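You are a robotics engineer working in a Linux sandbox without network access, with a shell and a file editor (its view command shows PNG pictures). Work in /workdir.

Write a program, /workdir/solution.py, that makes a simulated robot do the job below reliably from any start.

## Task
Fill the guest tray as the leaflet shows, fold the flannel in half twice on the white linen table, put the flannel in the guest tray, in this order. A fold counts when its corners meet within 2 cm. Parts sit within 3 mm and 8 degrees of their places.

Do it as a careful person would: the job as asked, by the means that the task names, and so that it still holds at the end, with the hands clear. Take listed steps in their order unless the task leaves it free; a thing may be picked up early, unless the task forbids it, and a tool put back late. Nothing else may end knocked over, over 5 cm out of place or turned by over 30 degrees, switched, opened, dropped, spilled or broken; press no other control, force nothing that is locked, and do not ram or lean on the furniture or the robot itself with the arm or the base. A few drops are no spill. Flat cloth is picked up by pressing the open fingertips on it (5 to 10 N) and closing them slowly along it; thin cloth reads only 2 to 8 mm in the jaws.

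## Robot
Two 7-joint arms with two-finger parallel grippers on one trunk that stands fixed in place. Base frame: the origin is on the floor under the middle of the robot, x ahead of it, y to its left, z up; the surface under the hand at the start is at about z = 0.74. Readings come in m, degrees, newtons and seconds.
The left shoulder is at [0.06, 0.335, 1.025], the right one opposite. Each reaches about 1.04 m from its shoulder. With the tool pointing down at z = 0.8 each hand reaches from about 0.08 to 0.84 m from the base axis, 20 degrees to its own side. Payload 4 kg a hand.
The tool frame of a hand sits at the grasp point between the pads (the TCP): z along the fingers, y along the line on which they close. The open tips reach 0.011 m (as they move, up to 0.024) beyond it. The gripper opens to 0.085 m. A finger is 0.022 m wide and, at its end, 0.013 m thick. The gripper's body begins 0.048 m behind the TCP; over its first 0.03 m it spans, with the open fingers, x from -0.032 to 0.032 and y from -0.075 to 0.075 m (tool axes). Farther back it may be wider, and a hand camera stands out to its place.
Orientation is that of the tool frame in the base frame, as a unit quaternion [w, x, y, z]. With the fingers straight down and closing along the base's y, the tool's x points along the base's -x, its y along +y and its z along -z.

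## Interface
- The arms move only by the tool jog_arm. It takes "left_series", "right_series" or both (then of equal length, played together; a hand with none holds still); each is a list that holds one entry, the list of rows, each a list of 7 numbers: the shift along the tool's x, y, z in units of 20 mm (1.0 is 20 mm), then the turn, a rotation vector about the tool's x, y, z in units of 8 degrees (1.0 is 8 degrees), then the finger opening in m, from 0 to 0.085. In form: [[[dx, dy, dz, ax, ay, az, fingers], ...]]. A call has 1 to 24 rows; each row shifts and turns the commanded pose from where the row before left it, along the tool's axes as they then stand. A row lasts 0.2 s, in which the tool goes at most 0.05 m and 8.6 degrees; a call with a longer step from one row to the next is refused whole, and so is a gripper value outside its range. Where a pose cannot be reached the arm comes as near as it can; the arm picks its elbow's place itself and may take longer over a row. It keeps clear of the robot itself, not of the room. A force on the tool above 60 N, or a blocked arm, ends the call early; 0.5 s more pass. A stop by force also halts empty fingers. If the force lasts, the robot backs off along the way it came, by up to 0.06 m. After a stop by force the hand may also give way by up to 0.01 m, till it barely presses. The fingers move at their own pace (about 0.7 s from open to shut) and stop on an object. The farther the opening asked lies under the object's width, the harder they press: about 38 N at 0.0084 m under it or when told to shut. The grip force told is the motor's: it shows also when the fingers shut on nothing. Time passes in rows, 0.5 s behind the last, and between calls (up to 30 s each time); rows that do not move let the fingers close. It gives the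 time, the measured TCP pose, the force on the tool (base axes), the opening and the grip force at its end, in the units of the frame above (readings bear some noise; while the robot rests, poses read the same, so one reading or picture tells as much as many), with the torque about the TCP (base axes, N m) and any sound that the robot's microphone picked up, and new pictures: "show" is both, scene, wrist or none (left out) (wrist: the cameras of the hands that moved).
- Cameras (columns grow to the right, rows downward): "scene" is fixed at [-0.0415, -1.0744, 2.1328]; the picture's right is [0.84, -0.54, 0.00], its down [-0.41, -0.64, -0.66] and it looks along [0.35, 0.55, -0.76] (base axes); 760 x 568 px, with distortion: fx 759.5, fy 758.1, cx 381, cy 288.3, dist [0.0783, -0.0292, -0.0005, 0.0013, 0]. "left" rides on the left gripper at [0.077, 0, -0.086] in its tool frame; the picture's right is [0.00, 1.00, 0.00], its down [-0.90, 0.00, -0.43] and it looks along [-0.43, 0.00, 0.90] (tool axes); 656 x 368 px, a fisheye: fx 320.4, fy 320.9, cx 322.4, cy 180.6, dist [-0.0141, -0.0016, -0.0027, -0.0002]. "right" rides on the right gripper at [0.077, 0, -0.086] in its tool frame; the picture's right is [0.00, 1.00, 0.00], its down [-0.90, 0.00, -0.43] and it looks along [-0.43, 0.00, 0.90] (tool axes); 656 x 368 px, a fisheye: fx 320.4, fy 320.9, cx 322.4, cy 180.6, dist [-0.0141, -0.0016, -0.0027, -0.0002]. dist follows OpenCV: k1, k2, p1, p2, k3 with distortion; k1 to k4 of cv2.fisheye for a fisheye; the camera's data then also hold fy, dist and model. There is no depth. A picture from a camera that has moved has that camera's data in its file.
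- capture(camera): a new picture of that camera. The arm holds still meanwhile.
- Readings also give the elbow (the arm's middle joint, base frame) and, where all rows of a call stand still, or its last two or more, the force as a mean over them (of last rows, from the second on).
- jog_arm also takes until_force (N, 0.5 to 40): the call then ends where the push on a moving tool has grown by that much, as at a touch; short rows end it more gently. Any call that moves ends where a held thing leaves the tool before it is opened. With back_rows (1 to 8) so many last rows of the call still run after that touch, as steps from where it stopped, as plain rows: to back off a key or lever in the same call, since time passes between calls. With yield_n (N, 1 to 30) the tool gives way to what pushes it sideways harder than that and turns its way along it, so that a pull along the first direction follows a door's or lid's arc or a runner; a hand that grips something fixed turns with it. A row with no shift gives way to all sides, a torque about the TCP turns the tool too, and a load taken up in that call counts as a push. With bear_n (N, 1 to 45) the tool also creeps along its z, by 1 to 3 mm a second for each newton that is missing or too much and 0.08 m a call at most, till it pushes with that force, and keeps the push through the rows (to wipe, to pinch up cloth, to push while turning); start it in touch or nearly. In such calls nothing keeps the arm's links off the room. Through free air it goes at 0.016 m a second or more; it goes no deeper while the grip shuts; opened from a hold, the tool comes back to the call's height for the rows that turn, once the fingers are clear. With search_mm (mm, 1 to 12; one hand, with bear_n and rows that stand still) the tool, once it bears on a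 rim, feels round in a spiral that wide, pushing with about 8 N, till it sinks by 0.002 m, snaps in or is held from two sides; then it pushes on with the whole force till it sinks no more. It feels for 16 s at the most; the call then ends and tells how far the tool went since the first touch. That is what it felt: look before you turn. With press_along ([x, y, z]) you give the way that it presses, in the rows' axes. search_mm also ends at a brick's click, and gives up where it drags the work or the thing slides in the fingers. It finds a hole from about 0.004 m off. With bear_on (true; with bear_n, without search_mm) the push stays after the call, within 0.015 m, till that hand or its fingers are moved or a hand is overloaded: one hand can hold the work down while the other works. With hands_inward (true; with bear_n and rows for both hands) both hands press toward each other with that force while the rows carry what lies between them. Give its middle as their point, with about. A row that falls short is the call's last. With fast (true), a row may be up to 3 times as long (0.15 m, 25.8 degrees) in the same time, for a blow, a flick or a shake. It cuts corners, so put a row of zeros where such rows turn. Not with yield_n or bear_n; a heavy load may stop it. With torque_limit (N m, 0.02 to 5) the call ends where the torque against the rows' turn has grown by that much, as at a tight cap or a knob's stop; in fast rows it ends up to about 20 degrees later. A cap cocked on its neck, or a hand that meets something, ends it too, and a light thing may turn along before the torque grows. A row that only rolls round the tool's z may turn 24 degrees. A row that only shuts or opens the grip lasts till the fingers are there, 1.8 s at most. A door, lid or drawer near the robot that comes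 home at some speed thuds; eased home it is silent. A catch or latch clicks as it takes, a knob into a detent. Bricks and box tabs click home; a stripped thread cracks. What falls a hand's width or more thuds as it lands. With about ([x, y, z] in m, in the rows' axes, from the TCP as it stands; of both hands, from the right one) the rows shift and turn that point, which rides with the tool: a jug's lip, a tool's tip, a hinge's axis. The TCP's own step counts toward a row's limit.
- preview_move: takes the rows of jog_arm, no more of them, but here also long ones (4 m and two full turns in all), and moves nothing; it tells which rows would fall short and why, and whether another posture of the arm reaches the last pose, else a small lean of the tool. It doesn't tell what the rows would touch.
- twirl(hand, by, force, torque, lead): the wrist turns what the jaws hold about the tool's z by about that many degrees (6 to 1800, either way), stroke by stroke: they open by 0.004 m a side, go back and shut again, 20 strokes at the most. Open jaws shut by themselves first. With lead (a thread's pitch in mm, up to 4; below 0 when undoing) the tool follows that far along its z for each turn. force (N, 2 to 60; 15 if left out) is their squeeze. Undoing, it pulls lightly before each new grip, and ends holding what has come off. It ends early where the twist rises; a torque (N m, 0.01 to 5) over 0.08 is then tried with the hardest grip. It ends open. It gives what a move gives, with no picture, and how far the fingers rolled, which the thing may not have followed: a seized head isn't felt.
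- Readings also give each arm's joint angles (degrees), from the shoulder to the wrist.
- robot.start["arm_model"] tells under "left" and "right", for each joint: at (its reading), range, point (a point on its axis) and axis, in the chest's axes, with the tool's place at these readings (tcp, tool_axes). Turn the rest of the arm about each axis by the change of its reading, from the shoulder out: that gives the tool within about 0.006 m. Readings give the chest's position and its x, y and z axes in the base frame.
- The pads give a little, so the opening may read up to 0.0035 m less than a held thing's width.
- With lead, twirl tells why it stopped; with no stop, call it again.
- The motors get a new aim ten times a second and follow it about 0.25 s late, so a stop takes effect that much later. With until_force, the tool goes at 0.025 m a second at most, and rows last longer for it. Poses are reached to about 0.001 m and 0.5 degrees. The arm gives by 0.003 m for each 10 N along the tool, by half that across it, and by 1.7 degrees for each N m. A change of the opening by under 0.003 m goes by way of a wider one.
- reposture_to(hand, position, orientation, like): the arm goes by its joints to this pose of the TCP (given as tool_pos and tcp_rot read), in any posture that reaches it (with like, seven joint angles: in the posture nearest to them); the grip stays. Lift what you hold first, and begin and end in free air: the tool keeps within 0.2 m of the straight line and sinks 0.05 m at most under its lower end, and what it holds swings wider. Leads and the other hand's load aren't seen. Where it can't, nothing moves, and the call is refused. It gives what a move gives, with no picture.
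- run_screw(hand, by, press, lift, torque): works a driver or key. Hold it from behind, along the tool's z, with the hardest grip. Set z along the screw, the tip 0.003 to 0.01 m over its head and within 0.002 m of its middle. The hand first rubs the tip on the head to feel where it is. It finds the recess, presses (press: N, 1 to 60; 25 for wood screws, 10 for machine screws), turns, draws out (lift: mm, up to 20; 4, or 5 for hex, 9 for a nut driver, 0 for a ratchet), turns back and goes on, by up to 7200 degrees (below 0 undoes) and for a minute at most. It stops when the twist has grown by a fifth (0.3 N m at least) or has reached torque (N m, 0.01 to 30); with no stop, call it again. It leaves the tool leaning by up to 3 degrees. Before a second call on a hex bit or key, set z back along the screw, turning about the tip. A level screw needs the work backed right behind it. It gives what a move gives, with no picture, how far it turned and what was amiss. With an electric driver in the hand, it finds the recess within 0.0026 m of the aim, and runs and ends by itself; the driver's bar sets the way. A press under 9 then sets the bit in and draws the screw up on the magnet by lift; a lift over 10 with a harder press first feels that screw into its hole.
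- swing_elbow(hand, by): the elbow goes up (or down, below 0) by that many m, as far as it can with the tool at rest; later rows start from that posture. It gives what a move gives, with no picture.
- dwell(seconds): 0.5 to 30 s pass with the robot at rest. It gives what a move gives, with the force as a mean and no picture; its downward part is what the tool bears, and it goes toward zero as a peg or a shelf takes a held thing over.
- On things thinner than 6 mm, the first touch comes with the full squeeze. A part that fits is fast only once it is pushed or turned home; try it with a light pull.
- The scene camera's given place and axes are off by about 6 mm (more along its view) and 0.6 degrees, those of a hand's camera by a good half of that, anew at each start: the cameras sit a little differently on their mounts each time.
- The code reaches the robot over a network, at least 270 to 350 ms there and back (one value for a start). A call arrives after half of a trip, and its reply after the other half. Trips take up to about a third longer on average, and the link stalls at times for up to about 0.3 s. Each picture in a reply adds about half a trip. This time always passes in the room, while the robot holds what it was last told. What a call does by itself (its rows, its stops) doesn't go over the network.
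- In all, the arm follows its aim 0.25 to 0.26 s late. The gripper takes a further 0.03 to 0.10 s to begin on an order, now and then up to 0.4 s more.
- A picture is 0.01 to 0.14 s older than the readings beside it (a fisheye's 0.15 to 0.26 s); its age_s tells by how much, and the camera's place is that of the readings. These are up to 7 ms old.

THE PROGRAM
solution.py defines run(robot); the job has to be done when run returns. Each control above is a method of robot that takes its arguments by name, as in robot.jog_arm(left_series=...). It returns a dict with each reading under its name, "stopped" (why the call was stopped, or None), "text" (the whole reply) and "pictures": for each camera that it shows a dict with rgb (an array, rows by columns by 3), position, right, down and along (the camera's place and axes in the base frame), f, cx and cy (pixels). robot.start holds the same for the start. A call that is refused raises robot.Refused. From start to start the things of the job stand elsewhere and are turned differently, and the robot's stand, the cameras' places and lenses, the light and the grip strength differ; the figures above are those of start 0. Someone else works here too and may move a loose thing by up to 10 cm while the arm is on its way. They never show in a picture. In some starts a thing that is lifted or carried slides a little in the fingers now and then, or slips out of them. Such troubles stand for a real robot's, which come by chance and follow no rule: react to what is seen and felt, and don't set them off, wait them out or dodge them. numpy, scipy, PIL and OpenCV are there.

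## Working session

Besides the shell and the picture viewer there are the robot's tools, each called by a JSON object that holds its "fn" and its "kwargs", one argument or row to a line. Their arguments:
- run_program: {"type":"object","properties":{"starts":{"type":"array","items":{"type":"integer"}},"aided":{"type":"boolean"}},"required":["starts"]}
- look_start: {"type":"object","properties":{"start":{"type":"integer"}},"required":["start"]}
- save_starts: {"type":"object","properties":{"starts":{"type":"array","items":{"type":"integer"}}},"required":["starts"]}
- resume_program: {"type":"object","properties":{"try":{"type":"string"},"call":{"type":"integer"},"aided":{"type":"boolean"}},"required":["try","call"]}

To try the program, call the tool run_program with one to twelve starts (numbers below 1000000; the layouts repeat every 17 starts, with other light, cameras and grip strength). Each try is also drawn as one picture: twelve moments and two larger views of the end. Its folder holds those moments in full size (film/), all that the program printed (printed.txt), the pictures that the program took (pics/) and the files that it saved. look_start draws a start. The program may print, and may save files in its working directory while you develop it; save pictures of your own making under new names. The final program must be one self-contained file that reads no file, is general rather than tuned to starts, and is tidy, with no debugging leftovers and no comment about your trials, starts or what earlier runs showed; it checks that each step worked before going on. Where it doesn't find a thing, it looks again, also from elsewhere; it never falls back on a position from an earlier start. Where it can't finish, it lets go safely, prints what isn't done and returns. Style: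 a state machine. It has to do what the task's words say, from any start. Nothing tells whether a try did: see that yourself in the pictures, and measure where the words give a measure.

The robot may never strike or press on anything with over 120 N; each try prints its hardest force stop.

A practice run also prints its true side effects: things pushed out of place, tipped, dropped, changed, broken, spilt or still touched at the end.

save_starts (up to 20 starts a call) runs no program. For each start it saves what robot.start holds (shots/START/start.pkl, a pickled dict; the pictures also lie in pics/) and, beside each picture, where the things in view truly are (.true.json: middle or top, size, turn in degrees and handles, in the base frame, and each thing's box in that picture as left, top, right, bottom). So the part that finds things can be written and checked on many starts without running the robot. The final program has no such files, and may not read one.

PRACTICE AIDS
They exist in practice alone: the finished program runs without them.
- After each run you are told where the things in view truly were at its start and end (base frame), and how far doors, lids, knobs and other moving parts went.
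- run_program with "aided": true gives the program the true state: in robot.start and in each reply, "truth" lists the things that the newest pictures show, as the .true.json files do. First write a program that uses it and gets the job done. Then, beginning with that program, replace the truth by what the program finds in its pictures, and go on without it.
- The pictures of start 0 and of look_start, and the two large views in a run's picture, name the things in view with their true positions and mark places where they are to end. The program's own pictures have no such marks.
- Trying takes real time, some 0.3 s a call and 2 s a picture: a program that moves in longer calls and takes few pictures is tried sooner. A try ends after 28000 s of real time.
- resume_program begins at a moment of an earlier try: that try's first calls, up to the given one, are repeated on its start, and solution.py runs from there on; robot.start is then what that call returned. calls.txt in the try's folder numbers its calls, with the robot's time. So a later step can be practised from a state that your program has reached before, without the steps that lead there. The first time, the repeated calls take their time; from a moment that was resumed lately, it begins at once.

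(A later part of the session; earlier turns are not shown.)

```bash
cd /workdir && ls dev && wc -l dev/p[1-9]_*.py && cat dev/p1_geometry.py
```

```text
brief.sh
build.sh
calls.py
cam0.py
cloth_show.py
corner_show.py
crop.py
data.py
end_show.py
exp_show.py
fit0.py
lib0.py
lint.py
mock.py
p1_geometry.py
p2_plan.py
p3_view.py
p4_fit.py
p5_cloth.py
p6_scene.py
p7_motion.py
p8_job.py
p9_flannel.py
plog.sh
psum.py
seq_show.py
show.py
sol.py
stage_show.py
t_plan.py
x_cloth.py
x_drop.py
x_log.py
x_resume.py
x_survey.py
x_try.py
  233 dev/p1_geometry.py
  307 dev/p2_plan.py
  138 dev/p3_view.py
  202 dev/p4_fit.py
  107 dev/p5_cloth.py
  159 dev/p6_scene.py
  129 dev/p7_motion.py
  268 dev/p8_job.py
  383 dev/p9_flannel.py
 1926 total
"""Fills the guest tray, folds the flannel twice and lays it into the tray.

Everything is found anew with the two hand cameras, which are first calibrated on
the tray.  Lengths are in metres and angles in degrees, in the base frame.
"""
from collections import Counter, namedtuple
from dataclasses import dataclass, field
from enum import Enum
from functools import cache, cached_property
from itertools import permutations, product

import cv2
import numpy as np
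from scipy.spatial.transform import Rotation

# ---------------------------------------------------------------------------
# Geometry
# ---------------------------------------------------------------------------

TABLE = 0.74
UP = np.array([0.0, 0.0, 1.0])
SIDE = {"left": 1, "right": -1}
OTHER = {"left": "right", "right": "left"}


def rot(axis, degrees):
    c, s = np.cos(np.radians(degrees)), np.sin(np.radians(degrees))
    i, j = {"x": (1, 2), "y": (2, 0), "z": (0, 1)}[axis]
    turn = np.eye(3)
    turn[i, i], turn[i, j], turn[j, i], turn[j, j] = c, -s, s, c
    return turn


def heading(degrees):
    return np.array([np.cos(np.radians(degrees)), np.sin(np.radians(degrees)), 0.0])


def azimuth(vector):
    return float(np.degrees(np.arctan2(vector[1], vector[0])))


def wrap(degrees, period=360.0):
    return (degrees + period / 2) % period - period / 2


def unit(vector):
    return vector / (np.linalg.norm(vector, axis=-1, keepdims=True) + 1e-12)


def on_table(xy, height=0.0):
    return np.array([xy[0], xy[1], TABLE + height])


class Pose:
    """A rigid placement: position p and rotation matrix R."""

    def __init__(self, p=(0, 0, 0), R=np.eye(3)):
        self.p, self.R = np.array(p, float), R

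    def __call__(self, points):
        return np.asarray(points) @ self.R.T + self.p

    def __mul__(self, other):
        return Pose(self(other.p), self.R @ other.R)

    def inverse(self):
        back = np.linalg.inv(self.R)
        return Pose(-back @ self.p, back)

    def shifted(self, shift):
        return Pose(self.p + shift, self.R)

    def raised(self, height):
        return self.shifted(UP * height)

    @property
    def yaw(self):
        return azimuth(self.R[:, 0])

    @property
    def lean(self):
        return float(np.degrees(np.arccos(np.clip(self.R[2, 2], -1, 1))))

    def angle_to(self, other):
        cosine = (np.trace(self.R.T @ other.R) - 1) / 2
        return float(np.degrees(np.arccos(np.clip(cosine, -1, 1))))


def upright(xy, yaw=0.0, height=0.0):
    return Pose(on_table(xy, height), rot("z", yaw))


def pointing(facing, tilt=0.0, roll=0.0):
    """Tool rotation: fingers down, camera side towards the azimuth `facing`.

    `tilt` swings the fingers towards the camera side, `roll` to the left of it.
    """
    return rot("z", facing) @ rot("x", roll) @ rot("y", -tilt) @ np.diag([1.0, -1.0, -1.0])


# ---------------------------------------------------------------------------
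# The things of the job
# ---------------------------------------------------------------------------

# An upright prism over a rounded rectangle; `wall` makes it hollow.
Prism = namedtuple("Prism", "half_x half_y corner top wall", defaults=[0.0])
# Where the pads take a part, in its frame: the height of their lowest corner, the
# place, the azimuths the hand may face (None: any), the width held and a price.
Grip = namedtuple("Grip", "low xy facings width price")
# What shows in pictures: the outline of a solid cloud or else a closed line, and how the
# tones inside it differ from those outside (None: in any way).
Edge = namedtuple("Edge", "points solid contrast")
BRIGHTER = np.array([1.0, 0.0, 0.0])


def cylinder(radius, top, wall=0.0):
    return Prism(radius, radius, radius, top, wall)


def loop(half_x, half_y, corner, z, spacing=0.003):
    """Evenly spaced points round a rounded rectangle at the height z."""
    turn = np.radians(np.arange(0.5, 360, 1.0))
    rays = np.c_[np.cos(turn), np.sin(turn)]
    line = np.sign(rays) * [half_x - corner, half_y - corner] + corner * rays
    line = np.vstack([line, line[:1]])
    along = np.r_[0, np.cumsum(np.linalg.norm(np.diff(line, axis=0), axis=1))]
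    at = np.linspace(0, along[-1], max(16, int(along[-1] / spacing)), endpoint=False)
    return np.c_[np.interp(at, along, line[:, 0]), np.interp(at, along, line[:, 1]), np.full(len(at), z)]


def circle(radius, z):
    return loop(radius, radius, radius, z, 0.002)


def lathe(*profile):
    return np.vstack([circle(radius, z) for radius, z in profile])


def round_rim(outer, inner, z, contrast):
    return [Edge(circle(outer, z), False, contrast), Edge(circle(inner, z), False, -contrast)]


@dataclass
class Part:
    name: str
    seat: tuple               # (u, v, z) of its foot in the tray's frame
    depth: float              # how far its foot sinks under the mouth of its seat
    bodies: list              # convex point clouds that make it up, from the bottom up
    prisms: list              # what the hand has to keep clear of
    grips: list
    rests: tuple              # the turns about its x in which it can come to rest
    colours: tuple            # those of its bodies
    edges: list = None        # its outline, unless it is white and shows by its rim
    oblong: bool = False
    drop: float = 0.0         # it is let go this far over its seat
    pose: Pose = field(default=None, repr=False)

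    def __post_init__(self):
        self.edges = self.edges or [Edge(cloud, True, None) for cloud in self.bodies]
        self.white = self.colours[0] == "white"
        self.cloud = np.vstack(self.bodies)
        self.middle = np.array([0.0, 0.0, self.prisms[0].top / 2])

    def edges_at(self, pose):
        """A white part that has fallen over shows by its outline and the inner side of its rim."""
        return [Edge(self.bodies[0], True, BRIGHTER), self.edges[1]] if self.white and pose.lean > 45 else self.edges

    def foot(self, pose):
        """The z of its lowest point."""
        return pose(self.cloud)[:, 2].min()

    def resting(self, xy, R, height=0.0):
        """The pose with the rotation R in which it has its middle over xy and rests at `height` over the table."""
        pose = Pose(on_table(xy) - R @ self.middle, R)
        return pose.raised(TABLE + height - self.foot(pose))


def bottle(colour):
    return Part(f"{colour} bottle", (*RINGS[colour], TRAY_FLOOR), 0.012,
                [lathe((0.013, 0.0), (0.014, 0.002), (0.014, 0.059), (0.0125, 0.064), (0.009, 0.067)),
                 lathe((0.0095, 0.067), (0.0095, 0.079))],
                [cylinder(0.014, 0.065), cylinder(0.0095, 0.08)],
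                [Grip(0.030, (0, 0), None, 0.028, 0.0), Grip(0.039, (0, 0), None, 0.028, 0.3)], (0, 90), (colour, "white"))


def leaflet_steps():
    """The parts in the order of the leaflet's steps; within a step the order is free."""
    jar = Part("jar", (0.1324, -0.0607, TRAY_FLOOR), 0.012,
               [lathe((0.023, 0.0), (0.024, 0.002), (0.024, 0.0455))], [cylinder(0.024, 0.046)],
               [Grip(0.017, (0, 0), None, 0.048, 0.0), Grip(0.026, (0, 0), None, 0.048, 0.3)], (0, 90, 180), ("white",),
               edges=round_rim(0.024, 0.0208, 0.0455, BRIGHTER))
    lid = Part("lid", (0.1324, -0.0607, 0.044), 0.008,
               [lathe((0.02, 0.0), (0.025, 0.007), (0.025, 0.014)), lathe((0.0085, 0.015), (0.0085, 0.029))],
               [cylinder(0.025, 0.015), cylinder(0.0085, 0.03)], [Grip(0.017, (0, 0), None, 0.017, 0.0)],
               (0, 137, 180), ("brown",))
    tumbler = Part("tumbler", (0.0479, -0.0524, TRAY_FLOOR), 0.012,
                   [lathe((0.0255, 0.0), (0.0265, 0.002), (0.0283, 0.084))], [cylinder(0.0285, 0.085)],
                   [Grip(0.045, (0, 0), None, 0.056, 0.0), Grip(0.06, (0, 0), None, 0.056, 0.3)], (0, 70, 89, 180), ("teal",))
    dish = Part("dish", (0.048, 0.0404, TRAY_FLOOR), 0.012,
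                [np.vstack([loop(0.043, 0.028, 0.009, z) for z in (0.002, 0.025)])],
                [Prism(0.043, 0.028, 0.009, 0.026, 0.004), Prism(0.043, 0.028, 0.009, 0.014)],
                [Grip(0.0145, (x, 0), (0, 180), 0.056, abs(x) * 30) for x in (0, -0.014, 0.014, -0.024, 0.024)]
                + [Grip(0.0165, (x, y), (0, 180), 0.004, 0.8 + abs(x) * 30)
                   for x in (0, -0.015, 0.015) for y in (-0.026, 0.026)]
                + [Grip(0.0165, (x, 0), (90, -90), 0.004, 1.2) for x in (-0.041, 0.041)], (0, 90, 180), ("white",),
                edges=[Edge(loop(0.043, 0.028, 0.009, 0.025), False, BRIGHTER),
                       Edge(loop(0.039, 0.024, 0.005, 0.025), False, -BRIGHTER)], oblong=True)
    soap = Part("soap", (0.048, 0.0404, 0.02), 0.012,
                [np.vstack([loop(0.028 - inset, 0.018 - inset, 0.007 - inset, z) for inset, z in
                            ((0.0045, 0.0), (0.0015, 0.002), (0, 0.006), (0, 0.016), (0.0015, 0.02), (0.0045, 0.022))])],
                [Prism(0.028, 0.018, 0.007, 0.022)],
                [Grip(0.009, (x, 0), (0, 180), 0.036, abs(x) * 40) for x in (0, -0.012, 0.012)]
                + [Grip(0.009, (0, 0), (90, -90), 0.056, 0.2), Grip(0.014, (0, 0), (0, 180), 0.036, 2.0)],
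                (0, 90), ("pink",), oblong=True, drop=0.0045)
    return [[bottle(colour) for colour in RINGS], [jar], [lid], [tumbler], [dish], [soap]]


# The tray's frame: u runs from the flannel's compartment to the pockets, v to the left.
TRAY_HALF = np.array([0.18, 0.1])
TRAY_FLOOR, TRAY_DECK = 0.006, 0.018
WALL = 0.097                  # the v of the long walls
COMPARTMENT = np.array([-0.081, 0.0, TRAY_FLOOR])
RINGS = {"orange": (0.1502, 0.0706), "green": (0.1501, 0.002), "blue": (0.1079, 0.0362)}
TRAY_BODY = np.vstack([loop(*TRAY_HALF, 0.006, z) for z in (0.002, 0.0267)])
TRAY_EDGES = ([Edge(TRAY_BODY, True, np.array([-0.3, 1.0, 2.0]))]
              + [edge._replace(points=edge.points + [*RINGS[colour], 0])
                 for colour, contrast in (("green", (0, -3.0, 0)), ("blue", (0, -1.0, -1.5)))
                 for edge in round_rim(0.0195, 0.0161, 0.0186, np.array(contrast))])
TRAY_PRISMS = [((0, 0, 0), Prism(0.18, 0.1, 0.006, 0.028, 0.006)),
               ((0, 0, 0), Prism(0.18, 0.1, 0.006, TRAY_FLOOR)),
               ((0.093, 0, 0), Prism(0.081, 0.094, 0.0, TRAY_DECK))]
LEAFLET_FOOT = 0.46           # the leaflet stands at least this far behind the table's edge
LEAFLET_SLOPE = 0.55          # and leans back by this much for each metre of height
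```

```bash
cd /workdir && cat dev/p2_plan.py
```

```text
# ---------------------------------------------------------------------------
# The arms and the hands
# ---------------------------------------------------------------------------

UPPER_ARM, FOREARM, WRIST_TO_TCP = 0.421, 0.314, 0.3095
CAMERA = np.array([0.077, 0.0, -0.086])
CAMERA_AXIS = unit(np.array([-0.43, 0.0, 0.903]))
WIDE = 0.085
PAD_HALF, FINGER = 0.011, 0.013       # a fingertip's half width and its thickness


def shoulder(hand):
    return np.array([0.06, 0.335 * SIDE[hand], 1.025])


def posture(hand, tool):
    """The joint angles with the elbow up, and the wrist's distance from the shoulder."""
    mirror = np.diag([1.0, -SIDE[hand], 1.0])
    wrist = mirror @ (tool.p - WRIST_TO_TCP * tool.R[:, 2] - shoulder(hand))
    span = np.linalg.norm(wrist)
    bend = np.arccos(np.clip((span ** 2 - UPPER_ARM ** 2 - FOREARM ** 2) / (2 * UPPER_ARM * FOREARM), -1, 1))
    lift = np.arccos(wrist[2] / span) - np.arctan2(FOREARM * np.sin(bend), UPPER_ARM + FOREARM * np.cos(bend))
    q1, q2, q4 = azimuth(wrist), np.degrees(lift), np.degrees(bend)
    rest = (rot("z", q1) @ rot("y", q2 + q4)).T @ mirror @ tool.R @ mirror @ rot("z", 180)
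    q5 = wrap(-azimuth(rest[:, 2]), 180)
    rest = rot("z", q5) @ rest
    q6 = np.degrees(np.arctan2(rest[0, 2], rest[2, 2]))
    q7 = -azimuth((rot("y", -q6) @ rest)[:, 0])
    return np.array([q1, q2, 0.0, q4, q5, q6, q7]), span


def strain(hand, tool):
    """How awkward a tool pose is for the arm: near 0 when easy, infinite when out of reach."""
    q, span = posture(hand, tool)
    roll = abs(q[6]) if abs(q[5]) > 30 else abs(wrap(q[4] + q[6]))
    if not 0.28 < span < 0.725 or abs(q[5]) > 110 or roll > 150 or abs(q[0]) > 85:
        return np.inf
    excess = np.array([(span - 0.70) / 0.02, (0.34 - span) / 0.06, (abs(q[5]) - 95) / 15,
                       (15 - abs(q[5])) / 25, (roll - 100) / 40, (abs(q[4]) - 50) / 50])
    return float(np.sum(np.maximum(excess, 0) ** 2) + 0.1 * (roll / 100) ** 2)


def tip_reach(opening):
    """How far the fingertips reach beyond the TCP."""
    return np.sqrt(0.0575 ** 2 - (opening / 2 - 0.0055) ** 2) - 0.033


def hand_boxes(opening):
    """The hand as boxes (x, y and z ranges) in the tool's frame."""
    y, tip = opening / 2, tip_reach(opening)
    finger = [((-PAD_HALF, PAD_HALF), (y, y + 0.013), (tip - 0.04, tip)),
              ((-0.016, 0.016), (y, y + 0.029), (tip - 0.057, tip - 0.04)),
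              ((-0.014, 0.014), (0.055, 0.073), (-0.09, -0.032))]
    mirrored = [(xs, (-ys[1], -ys[0]), zs) for xs, ys, zs in finger]
    return finger + mirrored + [((-0.02, 0.02), (-0.05, 0.05), (-0.068, -0.046)),
                                ((-0.032, 0.032), (-0.04, 0.04), (-0.095, -0.068)),
                                ((-0.053, -0.028), (-0.018, 0.018), (-0.112, -0.075)),
                                ((0.058, 0.094), (-0.016, 0.016), (-0.11, -0.076)),
                                ((0.03, 0.079), (-0.048, 0.048), (-0.153, -0.133)),
                                ((-0.038, 0.038), (-0.038, 0.038), (-0.2, -0.095))]


@cache
def hand_points(opening):
    """Points all over the hand's surface."""
    points = []
    for box in hand_boxes(opening):
        spacing = 0.012 if box[2][1] > -0.06 else 0.024
        ticks = [np.linspace(low, high, int(np.ceil((high - low) / spacing - 0.1)) + 1) for low, high in box]
        points += [point for point in product(*ticks) if any(c in ends for c, ends in zip(point, box))]
    return np.array(points)


def facing_of(tool):
    """The azimuth of the hand's camera side, whatever the tilt."""
    return azimuth(tool.R[:, 1]) + 90


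def sweep(hand, start, goal, wrist_roll=None):
    """Poses from start to goal that turn the way round which the last joint allows."""
    def bearing(tool):
        return azimuth(tool.p - WRIST_TO_TCP * tool.R[:, 2] - shoulder(hand))

    first, last = (wrap(facing_of(tool) - bearing(tool)) for tool in (start, goal))
    if wrist_roll is not None and abs(first) > 110 and first * wrist_roll * SIDE[hand] > 0:
        first -= 360 * np.sign(first)
    turn = last - first + wrap(bearing(goal) - bearing(start))
    rest = Rotation.from_matrix((rot("z", turn) @ start.R).T @ goal.R).as_rotvec()
    count = int(max(abs(turn) / 30, np.linalg.norm(goal.p - start.p) / 0.12, np.linalg.norm(rest) / 0.5)) + 1
    return [Pose(start.p + s * (goal.p - start.p),
                 rot("z", s * turn) @ start.R @ Rotation.from_rotvec(s * rest).as_matrix())
            for s in np.arange(1, count + 1) / count]


# ---------------------------------------------------------------------------
# Planning a carry
# ---------------------------------------------------------------------------

TILTS = (0, 15, 25, 35, 45, 55)
CRUISE = TABLE + 0.115        # the hand and its load pass over everything at this height
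PICK_PLAY, PLACE_PLAY = 0.018, 0.007   # how much wider than the part the fingers open
BITE = 0.006                  # how far the fingertips reach beyond where they hold something low

Carry = namedtuple("Carry", "price hand width pick place goal")


def first_of(option):
    return option[0]


def distance_to_side(prism, points):
    """The distance of points, given in the prism's frame, from its outer side (below 0 inside)."""
    over = np.abs(points[..., :2]) - [prism.half_x - prism.corner, prism.half_y - prism.corner]
    return np.linalg.norm(np.maximum(over, 0), axis=-1) + np.minimum(over.max(-1), 0) - prism.corner


def distance_to(prism, points):
    side = distance_to_side(prism, points)
    if prism.wall:
        side = np.abs(side + prism.wall / 2) - prism.wall / 2
    beyond = np.abs(points[..., 2] - prism.top / 2) - prism.top / 2
    return np.hypot(np.maximum(side, 0), np.maximum(beyond, 0)) + np.minimum(np.maximum(side, beyond), 0)


class Clutter:
    """What stands on the table, as the hand has to see it."""

    def __init__(self, table_edge):
        self.table_edge = table_edge
        self.items = []

    def add(self, pose, prisms, slack=0.0):
        """`slack` tells how much nearer than usual the hand may come."""
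        self.items += [(pose, prism, slack) for prism in prisms]

    def clearance(self, points, target):
        """The least distance from each set of points (..., n, 3) to anything."""
        height = points[..., 2] - TABLE
        foot = max(self.table_edge + LEAFLET_FOOT, target[0] + 0.045)
        least = np.minimum(height + 0.008, 0.87 * (foot + LEAFLET_SLOPE * height - points[..., 0]))
        for pose, prism, slack in self.items:
            if np.linalg.norm((pose.p - target)[:2]) < 0.25 + max(prism[:2]):
                least = np.minimum(least, distance_to(prism, pose.inverse()(points)) + slack)
        return least.min(-1)


def grasp(grip, facing, tilt):
    """The tool's pose in the part's frame."""
    R = pointing(facing, tilt)
    bite = 0.011 if grip.low > 0.02 else BITE
    height = grip.low + bite * np.cos(np.radians(tilt)) + PAD_HALF * np.sin(np.radians(tilt))
    return Pose(np.array([*grip.xy, height]) - (tip_reach(grip.width) - bite) * R[:, 2], R)


def aloft(tool, part, pose):
    """The tool lifted till the part, which it holds at `pose`, is at cruising height."""
    return tool.raised(CRUISE - part.foot(pose))


def grasp_prices(hand, part, pose, tools, opening, clutter):
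    """The price of each tool pose for taking the part at `pose`, or leaving it there."""
    prices = np.array([max(strain(hand, tool), strain(hand, aloft(tool, part, pose))) for tool in tools])
    usable = np.flatnonzero(np.isfinite(prices))
    if len(usable):
        shape = hand_points(min(WIDE, opening))
        points = np.array([tools[i](shape) for i in usable])
        room = clutter.clearance(points, pose.p)
        inside = np.min([distance_to(prism, pose.inverse()(points)).min(-1) for prism in part.prisms], axis=0)
        prices[usable] += np.where((room < 0.003) | (inside < 0.001), np.inf,
                                   (np.maximum(0.013 - room, 0) / 0.006) ** 2)
    return prices


def cheapest(carries, part, source):
    """The cheapest of the carries in which the arm also gets from one end to the other."""
    for carry in sorted(carries, key=first_of):
        way = sweep(carry.hand, aloft(carry.pick, part, source), aloft(carry.place, part, carry.goal))
        if np.isfinite(carry.price) and all(np.isfinite(strain(carry.hand, tool)) for tool in way):
            return carry
    return None


def plan_carry(hands, part, source, goals, clutter):
    """The cheapest way to bring a standing part from `source` to one of the poses `goals`."""
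    carries = []
    for hand, grip, tilt in product(hands, part.grips, TILTS):
        holds = [grasp(grip, facing, tilt) for facing in grip.facings or range(0, 360, 10)]
        picks = [source * hold for hold in holds]
        pick_prices = grasp_prices(hand, part, source, picks, grip.width + PICK_PLAY, clutter)
        for goal in goals if np.isfinite(pick_prices).any() else ():
            places = [goal.raised(part.drop) * hold for hold in holds]
            place_prices = grasp_prices(hand, part, goal, places, grip.width + PLACE_PLAY, clutter)
            pairs = ([(i, i) for i in range(len(holds))] if grip.facings else
                     product(np.argsort(pick_prices)[:4], np.argsort(place_prices)[:4]))
            for i, j in pairs:
                turn = abs(wrap(facing_of(picks[i]) - facing_of(places[j])))
                carries.append(Carry(grip.price + tilt / 50 + turn / 400 + pick_prices[i] + place_prices[j],
                                     hand, grip.width, picks[i], places[j], Pose(goal.p, places[j].R @ holds[i].R.T)))
    return cheapest(carries, part, source)


def fallen_grasps(part):
    """Tool poses that close across the middle of a fallen part, level or nearly, with the widths that they hold."""
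    pose, up = part.pose, part.pose.R[2]
    around = (0, 90, 180, 270) if part.oblong else azimuth(up) + np.array([0, 70, 90, 110, 180, 250, 270, 290])
    for axis in [heading(angle) for angle in around] + [UP, -UP]:
        extent, closing = part.cloud @ axis, pose.R @ axis
        if abs(closing[2]) > 0.35 or np.ptp(extent) > WIDE - 0.005:
            continue
        middle = pose(part.middle + ((extent.min() + extent.max()) / 2 - part.middle @ axis) * axis)
        for tilt in range(-40, 71, 10):
            R = pointing(azimuth(closing) + 90, tilt, -np.degrees(np.arcsin(closing[2])))
            tool = Pose(middle - (tip_reach(np.ptp(extent)) - BITE) * R[:, 2], R)
            lowest = tool(hand_points(min(WIDE, np.ptp(extent) + PLACE_PLAY)))[:, 2].min()
            yield tool.raised(np.clip(part.foot(pose) + 0.003 - lowest, 0.0, 0.005)), np.ptp(extent)


def plan_turn(hands, part, angle, stops, clutter):
    """The cheapest way to turn a fallen part upwards by `angle` and leave it at one of the points `stops`.

    A part that is left lying gets its top to the right, from where it is easy to set up.
    """
    source, carries = part.pose, []
    for hand, (pick, width), sense in product(hands, fallen_grasps(part), (-1, 1) if angle else (0,)):
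        turn = Rotation.from_rotvec(sense * angle * heading(facing_of(pick) + 90), degrees=True).as_matrix()
        turned, hold = Pose(R=turn @ source.R), source.inverse() * pick
        if turned.lean > source.lean - angle + 15 or (turn @ pick.R)[2, 2] > -0.3:
            continue
        pick_price = grasp_prices(hand, part, source, [pick], width + PICK_PLAY, clutter)[0] + cramp(hand, pick)
        for stop, yaw in product(stops, range(-180, 180, 45)) if np.isfinite(pick_price) else ():
            goal = part.resting(stop, rot("z", yaw) @ turned.R, stop[2] - TABLE)
            place = goal * hold
            price = grasp_prices(hand, part, goal, [place], width + PLACE_PLAY, clutter)[0] + cramp(hand, place)
            price += abs(yaw) / 400 + 3 * abs(pick.R[2, 1]) + 3 * (goal.lean > 80) * (1 + goal.R[1, 2])
            carries.append(Carry(pick_price + price, hand, width, pick, place, goal))
    return cheapest(carries, part, source)


# ---------------------------------------------------------------------------
# Planning the hands' poses at the flannel
# ---------------------------------------------------------------------------

# How the fingers take the flannel: their opening, how far the inner one is from the edge, how much higher
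# it stands than the outer one, the most that the hand leans for that, and the push.
Pinch = namedtuple("Pinch", "opening bite step lean force")
HEM = Pinch(0.04, 0.02, 0.0035, 7, 7)         # one layer at its edge
PLEAT = Pinch(0.03, 0.05, 0.0, 0, 6)          # the top layer alone
END = Pinch(0.064, 0.055, 0.0064, 10, 10)     # two layers at their edge
BACK = Pinch(0.07, 0.045, 0.013, 20, 10)      # four layers at their crease
PLEATS = [PLEAT, Pinch(0.04, 0.06, 0.0, 0, 8), Pinch(0.05, 0.07, 0.0, 0, 9)]

Stance = namedtuple("Stance", "price tool tilt")


def pose_prices(hand, tools, clutter, opening):
    """What each tool pose costs in strain and in nearness to things."""
    prices = np.array([strain(hand, tool) for tool in tools])
    usable = np.flatnonzero(np.isfinite(prices))
    if len(usable):
        points = np.array([tools[i](hand_points(opening)) for i in usable])
        points[..., 2] = np.maximum(points[..., 2], TABLE + 0.015)
        prices[usable] += (np.maximum(0.02 - clutter.clearance(points, tools[0].p), 0) / 0.01) ** 2
    return prices


def leaning(xy, height, towards, lean, facing, tilt):
    """A tool pose that closes along the azimuth `towards`, the fingertips trailing the hand by the angle `lean`.

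    The camera faces to the left or right of that way (`facing` is 90 or -90).
    """
    R = rot("z", towards) @ rot("y", lean) @ pointing(facing, tilt)
    return Pose(on_table(xy, height) - tip_reach(0.0) * R[:, 2], R)


def hem_stance(hand, xy, height, inward, width, clutter, pitches=range(0, 35, 5)):
    """The easiest pose for a hand that holds a hem, facing the other hand `width` away, its price and its tilt."""
    tilts = [tilt for tilt in range(0, 55, 5) if tilt == 50 or width / 2 > heading(tilt) @ (0.094, -0.1, 0) + 0.017]
    stances = list(product(tilts, pitches))
    tools = [leaning(xy, height, inward, -pitch, -90 * SIDE[hand], tilt) for tilt, pitch in stances]
    prices = pose_prices(hand, tools, clutter, 0.04) + [(abs(tilt - 20) + pitch) / 20 for tilt, pitch in stances]
    best = np.argmin(prices)
    return Stance(prices[best], tools[best], stances[best][0])


def pinching(pinch, edge, inward, facing, tilt):
    """The waypoints for a pinch at a point of the flannel's edge: the inner finger stays and the outer one comes to it."""
    return [(leaning(edge + (pinch.bite - gap / 2) * heading(inward)[:2], 0.0, inward,
                     -min(pinch.lean, np.degrees(pinch.step / (gap + FINGER))), facing, tilt), gap)
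            for gap in np.linspace(pinch.opening, 0, int(pinch.opening / 0.004) + 1)]


def away(towards):
    """The facing (90 or -90) at which a hand that works across the table has its camera away from the robot."""
    return -90 if heading(towards)[1] > 0 else 90


def drawing(way, origin, towards, facing, tilt, lean=0):
    """The waypoints for a way that gives the fingertips' distances from `origin`, their heights and the openings."""
    return [(leaning(origin + on * heading(towards)[:2], height, towards, lean, facing, tilt), opening)
            for on, height, opening in way]


def way_price(hand, way, clutter):
    """The price of the worst among a way's first, middle and last waypoints."""
    return max(pose_prices(hand, [tool], clutter, opening)[0] for tool, opening in (way[0], way[len(way) // 2], way[-1]))
```

```bash
cd /workdir && cat dev/p3_view.py dev/p4_fit.py
```

```text
# ---------------------------------------------------------------------------
# Pictures
# ---------------------------------------------------------------------------

# Hue, its spread, the least saturation and the greatest brightness.
COLOURS = {"wood": (61, 6.5, 0.3, 2.0), "yellow": (76, 8.5, 0.42, 2.0), "orange": (53.5, 6.5, 0.4, 2.0),
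           "brown": (45, 10, 0.16, 0.55), "pink": (26, 16, 0.12, 2.0), "green": (156, 22, 0.14, 2.0),
           "teal": (-151, 14, 0.3, 2.0), "blue": (-115, 16, 0.2, 2.0)}


def gaze(target, facing, distance, slant=0.0):
    """The tool pose whose camera looks at `target`; `slant` swings the look towards `facing`."""
    R = pointing(facing, np.degrees(np.arcsin(-CAMERA_AXIS[0])) + slant)
    return Pose(np.asarray(target) - R @ (distance * CAMERA_AXIS + CAMERA), R)


class Camera:
    """What is learnt about one hand camera: how it sits on its mount, and its colour cast."""

    def __init__(self):
        self.mount = np.zeros(6)
        self.white = None


def nudge(step):
    """The small motion given by a shift and a rotation vector."""
    return Pose(step[:3], Rotation.from_rotvec(step[3:]).as_matrix())


class Sheet:
    """A raster on the table: rows run along x, columns along y."""

    def __init__(self, low, high, cell):
        self.low, self.cell = np.array(low[:2]), cell
        self.xy = np.stack(np.meshgrid(*(np.arange(a, b, cell) for a, b in zip(low[:2], high[:2])), indexing="ij"), -1)

    def points(self, height):
        return np.dstack([self.xy, np.full(self.xy.shape[:2], TABLE + height)])

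    def lay(self, views, image_of, height):
        """The views' images as they fall on the plane at `height`, averaged, and where any is seen."""
        total, count = np.zeros((2, *self.xy.shape[:2]), np.float32)
        for view in views:
            pixels = view.project(self.points(height))
            seen = view.sees(pixels)
            total += seen * view.sample(image_of(view).astype(np.float32), pixels)
            count += seen
        return total / np.maximum(count, 1), count > 0

    def stencil(self, prism, yaw, reach):
        """The distance from the prism's side for the cells around a middle one."""
        ticks = np.arange(-int(reach / self.cell), int(reach / self.cell) + 1) * self.cell
        return distance_to_side(prism, np.stack(np.meshgrid(ticks, ticks, indexing="ij"), -1) @ rot("z", yaw)[:2, :2])


class View:
    """One picture of a hand camera."""

    def __init__(self, picture, camera, tool, opening):
        self.rgb, self.camera, self.tool = np.asarray(picture["rgb"]), camera, tool
        # The place that comes with the picture is offset against the tool's reading, which the hand goes by.
        self.given = Pose(tool(CAMERA), np.array([picture[k] for k in ("right", "down", "along")]).T)
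        self.focal = np.array([picture["f"], picture["fy"]])
        self.centre = np.array([picture["cx"], picture["cy"]])
        self.warp = np.r_[np.asarray(picture["dist"])[::-1], 1.0]
        self.opening = opening
        self.clear = self.clear_of_hand()
        self.tones = self.balanced()

    @property
    def pose(self):
        return self.given * nudge(self.camera.mount)

    def project(self, points, mount=None):
        pose = self.pose if mount is None else self.given * nudge(mount)
        local = pose.inverse()(points)
        radius = np.hypot(local[..., 0], local[..., 1]) + 1e-12
        angle = np.arctan2(radius, local[..., 2])
        bent = angle * np.polyval(self.warp, np.minimum(angle, 1.3) ** 2)
        return local[..., :2] * (bent / radius)[..., None] * self.focal + self.centre

    def silhouette(self, clouds, grow=0):
        """The pixels covered by convex clouds of points."""
        mask = np.zeros(self.rgb.shape[:2], np.uint8)
        for cloud in clouds:
            cv2.fillConvexPoly(mask, cv2.convexHull(np.round(self.project(cloud)).astype(np.int32)), 1)
        return cv2.dilate(mask, np.ones((2 * grow + 1,) * 2, np.uint8)) > 0

    def clear_of_hand(self):
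        """The pixels that show the room rather than the hand or the lens's rim."""
        y, tip = self.opening / 2, tip_reach(self.opening)
        clouds = [self.tool(list(product(*box))) for box in hand_boxes(self.opening)[:6]]
        clouds.append(self.tool(list(product((-0.02, 0.02), (-0.035, 0.035), (-0.052, -0.07)))))
        for side in (-1, 1):
            link = [(x, side * at, z) for x in (-0.019, 0.019) for at, z in
                    ((y, tip - 0.044), (y + 0.014, tip - 0.044), (0.006, -0.077), (0.02, -0.077))]
            clouds.append(self.tool(link))
        rows, columns = np.indices(self.rgb.shape[:2])
        inside = np.hypot(columns - self.centre[0], rows - self.centre[1]) < 315
        inside[:3] = inside[-3:] = False
        return inside & ~self.silhouette(clouds, 4 if self.camera.mount.any() else 14)

    def balanced(self):
        """Brightness, red against green and yellow against blue, with the table's white as (1, 0, 0)."""
        smooth = cv2.GaussianBlur(self.rgb.astype(np.float32), (0, 0), 0.7)
        if self.camera.white is None:
            pixels = self.project(Sheet((0.45, -0.5), (0.78, 0.6), 0.01).points(0.0))
            colours = self.sample(smooth, pixels[self.sees(pixels)])
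            white = np.median(colours[colours[:, 2] >= np.percentile(colours[:, 2], 70)], axis=0)
            self.camera.white = white / white.mean()
        red, green, blue = cv2.split(smooth / self.camera.white)
        level = max(10.0, np.percentile(np.maximum(red, green)[self.clear], 75))
        return np.dstack([(red + green + blue) / 3, red - green, (red + green) / 2 - blue]) / np.float32(level)

    @cached_property
    def colours(self):
        """Hue, saturation and brightness of each pixel."""
        light, reddish, yellowish = cv2.split(cv2.GaussianBlur(self.tones, (0, 0), 1.0))
        return np.degrees(np.arctan2(yellowish, reddish)), np.hypot(reddish, yellowish) / (light + 0.04), light

    def coloured(self, name):
        """The pixels that have the named colour."""
        hue, saturation, light = self.colours
        if name == "white":
            return (saturation < 0.15) & (light > 0.3)
        middle, spread, least, brightest = COLOURS[name]
        return (np.abs(wrap(hue - middle)) < spread) & (saturation > least) & (light < brightest)

    def sample(self, image, pixels):
        flat = pixels.reshape(-1, 2).astype(np.float32)
        padded = np.resize(flat, (-(-len(flat) // 1024), 1024, 2))
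        values = cv2.remap(image, padded[..., 0], padded[..., 1], cv2.INTER_LINEAR)
        return values.reshape(-1, *image.shape[2:])[:len(flat)].reshape(pixels.shape[:-1] + image.shape[2:])

    def sees(self, pixels, mask=None):
        return self.sample((self.clear if mask is None else mask).astype(np.uint8), pixels) > 0


# ---------------------------------------------------------------------------
# Fitting shapes to pictures
# ---------------------------------------------------------------------------

TONE_WEIGHTS = np.array([0.5, 3.0, 2.0])
FAINTEST_EDGE = 0.025
# How far a shape is expected to be off: shift along and turn about its x, y and z (radians).
SLIDING = np.array([0.02, 0.02, 0, 0, 0, 0])
TURNING = np.array([0.02, 0.02, 0, 0, 0, 0.3])
RISING = np.array([0, 0, 0.01, 0, 0, 0])
TIPPING = np.array([0, 0, 0.01, 0.3, 0.3, 0])
MOUNT_PLAY = np.array([0.005, 0.005, 0.005, 0.01, 0.01, 0.01])

# `share` of the `count` points of the shape's edges that are in view lie on edges of the pictures.
Match = namedtuple("Match", "pose share count")


def contour(view, edge, pose):
    """Points along an edge as the view sees it, and the same a little farther along."""
    line = edge.points
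    if edge.solid:
        rays = unit(view.pose.inverse()(pose(line)))
        ahead = unit(rays.mean(0))
        across = unit(np.cross(ahead, (0.1, 1.0, 0.0)))
        flat = rays @ np.array([across, np.cross(ahead, across)]).T / np.maximum(rays @ ahead, 0.02)[:, None]
        line = line[cv2.convexHull(flat.astype(np.float32), returnPoints=False)[:, 0]]
    line = np.vstack([line, line[:1]])
    along = np.r_[0, np.cumsum(np.linalg.norm(np.diff(view.project(pose(line)), axis=0), axis=1))]
    at = np.linspace(0, along[-1], max(12, int(along[-1] / 3)), endpoint=False)
    return [np.array([np.interp((at + ahead) % along[-1], along, c) for c in line.T]).T for ahead in (0, -2, 2)]


def edge_points(view, edges, pose, hidden, reach):
    """Looks for a shape's edges within `reach` pixels of where they should be.

    Gives the shape's points that are in view, their normals in the picture, the places
    found for them, and whether an edge was found there.
    """
    found = []
    for index, edge in enumerate(edges):
        if not edge.solid and pose.inverse()(view.pose.p)[2] < edge.points[0, 2] + 0.04:
            continue
        points, before, after = contour(view, edge, pose)
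        pixels = view.project(pose(points))
        normals = unit(view.project(pose(after)) - view.project(pose(before)))[:, ::-1] * [1, -1]
        normals *= np.sign(np.sum(normals * (pixels - pixels.mean(0))))
        free = view.clear & ~view.silhouette([pose(e.points) for e in edges[index + 1:] if e.solid]) & ~hidden
        keep = view.sees(pixels + 2 * normals, free) & view.sees(pixels - 2 * normals, free)
        if not keep.any():
            continue
        points, pixels, normals = points[keep], pixels[keep], normals[keep]
        steps = np.arange(-reach - 1.5, reach + 1.6, 0.5)
        probes = pixels[:, None] + steps[:, None] * normals[:, None]
        profile = view.sample(view.tones, probes)
        slope = profile[:, :-4] - profile[:, 4:]
        strength = np.linalg.norm(slope * TONE_WEIGHTS, axis=-1) if edge.contrast is None else slope @ edge.contrast
        strength, steps = strength * view.sees(probes, free)[:, 2:-2], steps[2:-2]
        best = 1 + np.argmax((strength * np.exp(-0.5 * (steps / reach) ** 2))[:, 1:-1], axis=1)
        low, peak, high = (strength[np.arange(len(best)), best + k] for k in (-1, 0, 1))
        offset = steps[best] + 0.5 * np.clip(0.5 * (high - low) / np.maximum(2 * peak - low - high, 1e-6), -1, 1)
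        found.append((points, normals, pixels + offset[:, None] * normals,
                      (peak > FAINTEST_EDGE) & (peak > 0.97 * np.maximum(low, high))))
    return [np.concatenate(column) for column in zip(*found)]


def fit(views, edges, pose, play, reaches=(10, 6, 4, 2.5, 2), others=(), frame=None, calibrate=False):
    """Moves a shape till its edges lie on those in the pictures.

    `play` counts along the axes of `frame`, else the shape's own.  `others` are clouds
    that may hide it.  With `calibrate` the cameras' mounts are fitted as well.
    """
    frame = frame or pose
    inner = frame.inverse() * pose
    cameras = list({view.camera: None for view in views}) if calibrate else []
    scale = np.concatenate([play] + [MOUNT_PLAY] * len(cameras))
    free = np.flatnonzero(scale)
    state = np.concatenate([np.zeros(6)] + [camera.mount for camera in cameras])
    hidden = [view.silhouette(others, 3) for view in views]

    def misses(state):
        moved = frame * nudge(state[:6]) * inner
        mounts = dict(zip(cameras, state[6:].reshape(-1, 6)))
        return np.concatenate([np.sum((view.project(moved(points), mounts.get(view.camera)) - aims) * normals, axis=1)
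                               for view, (points, normals, aims, _) in sightings])

    for reach in reaches:
        sightings = [(view, edge_points(view, edges, pose, mask, reach)) for view, mask in zip(views, hidden)]
        sightings = [(view, found) for view, found in sightings if found]
        if not sightings:
            return Match(pose, 0.0, 0)
        valid = np.concatenate([found[3] for _, found in sightings])
        miss = misses(state)
        slopes = np.array([misses(state + 1e-3 * scale * (np.arange(len(state)) == i)) - miss for i in free]).T * 1e3
        step = np.zeros(len(free))
        for _ in range(4):
            weights = valid / (1 + ((miss + slopes @ step) / max(0.5, reach / 4)) ** 2)
            step = -np.linalg.solve(slopes.T * weights @ slopes + np.eye(len(free)),
                                    slopes.T * weights @ miss + state[free] / scale[free])
        state[free] += step * scale[free]
        pose = frame * nudge(state[:6]) * inner
        for camera, mount in zip(cameras, state[6:].reshape(-1, 6)):
            camera.mount = mount.copy()
    return Match(pose, float(np.mean(valid & (np.abs(misses(state)) < 1.3))), len(valid))


# ---------------------------------------------------------------------------
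# Finding the table's edge, the tray and the parts
# ---------------------------------------------------------------------------

WORKSPACE = ((0.28, -0.78), (1.06, 0.8))


def peaks(sheet, evidence, kernels, count):
    """The poses at which a kernel (given for each yaw) fits the evidence best, with their scores."""
    scores = np.array([cv2.filter2D(evidence, -1, kernel.astype(np.float32), borderType=cv2.BORDER_CONSTANT)
                       for kernel in kernels.values()])
    best, found = scores.max(0), []
    for _ in range(count):
        cell = np.unravel_index(np.argmax(best), best.shape)
        found.append((upright(sheet.xy[cell], list(kernels)[np.argmax(scores[:, cell[0], cell[1]])]), best[cell]))
        best = np.where(np.linalg.norm(sheet.xy - sheet.xy[cell], axis=-1) < 0.03, -np.inf, best)
    return found


def balance(positive, negative):
    return positive / positive.sum() - negative / negative.sum()


def spot_tray(views):
    """Where the tray seems to be, both ways round."""
    sheet = Sheet(*WORKSPACE, 0.005)
    wood, _ = sheet.lay(views, lambda view: view.coloured("wood"), 0.02)
    stencils = {yaw: sheet.stencil(TRAY_PRISMS[0][1], yaw, 0.23) for yaw in range(-90, 90, 3)}
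    (pose, score), = peaks(sheet, wood, {yaw: balance((d < 0) & (d > -0.04), (d > 0) & (d < 0.02))
                                         for yaw, d in stencils.items()}, 1)
    return [pose, pose * Pose(R=rot("z", 180))] if score > 0.35 else []


def spot_part(views, part, rest, height, region, others):
    """Poses within the region in which the part may rest at `height`, turned by `rest` about its x."""
    sheet, turn = Sheet(*region, 0.002), rot("x", rest)
    half = np.ptp(part.bodies[0] @ turn.T, axis=0) / 2
    prism = Prism(*half[:2], 0.004 if rest % 180 else part.prisms[0].corner, 0.0)
    stencils = {yaw: sheet.stencil(prism, yaw, 0.07) for yaw in (range(-90, 90, 10) if part.oblong or rest % 180 else [0])}
    level = part.resting((0, 0), turn, height)(part.middle)[2] - TABLE
    if not part.white:
        kernels = {yaw: balance(d < 0, (d > 0.012) & (d < 0.025)) for yaw, d in stencils.items()}
    elif rest:
        kernels = {yaw: balance(np.abs(d + 0.004) < 0.003, np.abs(d - 0.005) < 0.003) for yaw, d in stencils.items()}
    else:
        level += half[2]
        kernels = {yaw: balance(np.abs(d + 0.002) < 0.002, np.abs(np.abs(d + 0.002) - 0.008) < 0.003)
                   for yaw, d in stencils.items()}

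    def traces(view):
        image = white_ridges(view, 41 if rest else 11) if part.white else view.coloured(part.colours[0])
        return image * ~view.silhouette(others, 3)

    spots = peaks(sheet, sheet.lay(views, traces, level)[0], kernels, 6 if part.white else 3)
    return [part.resting(spot.p, spot.R @ rot("z", flip) @ turn, height) for spot, score in spots
            if score > 0.1 for flip in ((0, 180) if rest % 180 else (0,))]


def white_ridges(view, width):
    """How clearly each pixel lies on something white that is less than `width` pixels wide."""
    light = view.tones[..., 0]
    lines = cv2.morphologyEx(light, cv2.MORPH_TOPHAT, cv2.getStructuringElement(cv2.MORPH_ELLIPSE, (width, width)))
    return np.clip(lines / (0.12 * light + 0.01), 0, 1) * (view.colours[1] < 0.12) * (light > 0.55)


def colour_share(views, part, pose, others):
    """How much of the part's place in the pictures has its colour: the least share for any body that shows."""
    bodies, shares = [pose(cloud) for cloud in part.bodies], []
    for index, colour in enumerate(part.colours):
        places = [view.silhouette([bodies[index]]) & view.clear & ~view.silhouette(bodies[index + 1:] + list(others))
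                  for view in views]
        good = sum(np.sum(place & view.coloured(colour)) for view, place in zip(views, places))
        shares += [good / np.sum(places)] if np.sum(places) > 40 else []
    return min(shares, default=0.0)


def confirm(views, part, pose, others=(), play=0.0):
    """Fits the part near `pose`, at the same height and lean unless `play` frees them; None if it isn't there."""
    play = play + (TURNING if part.oblong or pose.lean > 1 else SLIDING)
    reaches = (14, 10, 7, 4, 2.5, 2) if play[2] else (10, 6, 4, 2.5, 2)
    match = fit(views, part.edges_at(pose), pose, play, reaches, others, Pose(pose(part.middle)))
    colour = colour_share(views, part, match.pose, others)
    convincing = match.count >= 20 and colour > 0.12 and match.share > (0.55 if part.white else 0.6 - 0.45 * colour)
    return match if convincing else None


def find_table_edge(views):
    """The x of the table's near edge."""
    sheet = Sheet((0.26, -0.5), (0.52, 0.6), 0.001)
    places = []
    for view in views:
        light, seen = sheet.lay([view], lambda view: view.tones[..., 0], 0.0)
        rise = (light[4:] - light[:-4]) * cv2.erode(seen.astype(np.uint8), np.ones((9, 9), np.uint8))[2:-2]
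        places += list(sheet.xy[2 + np.argmax(rise, axis=0), 0, 0][rise.max(0) > 0.15])
    return float(np.median(places)) if len(places) > 100 else None
```

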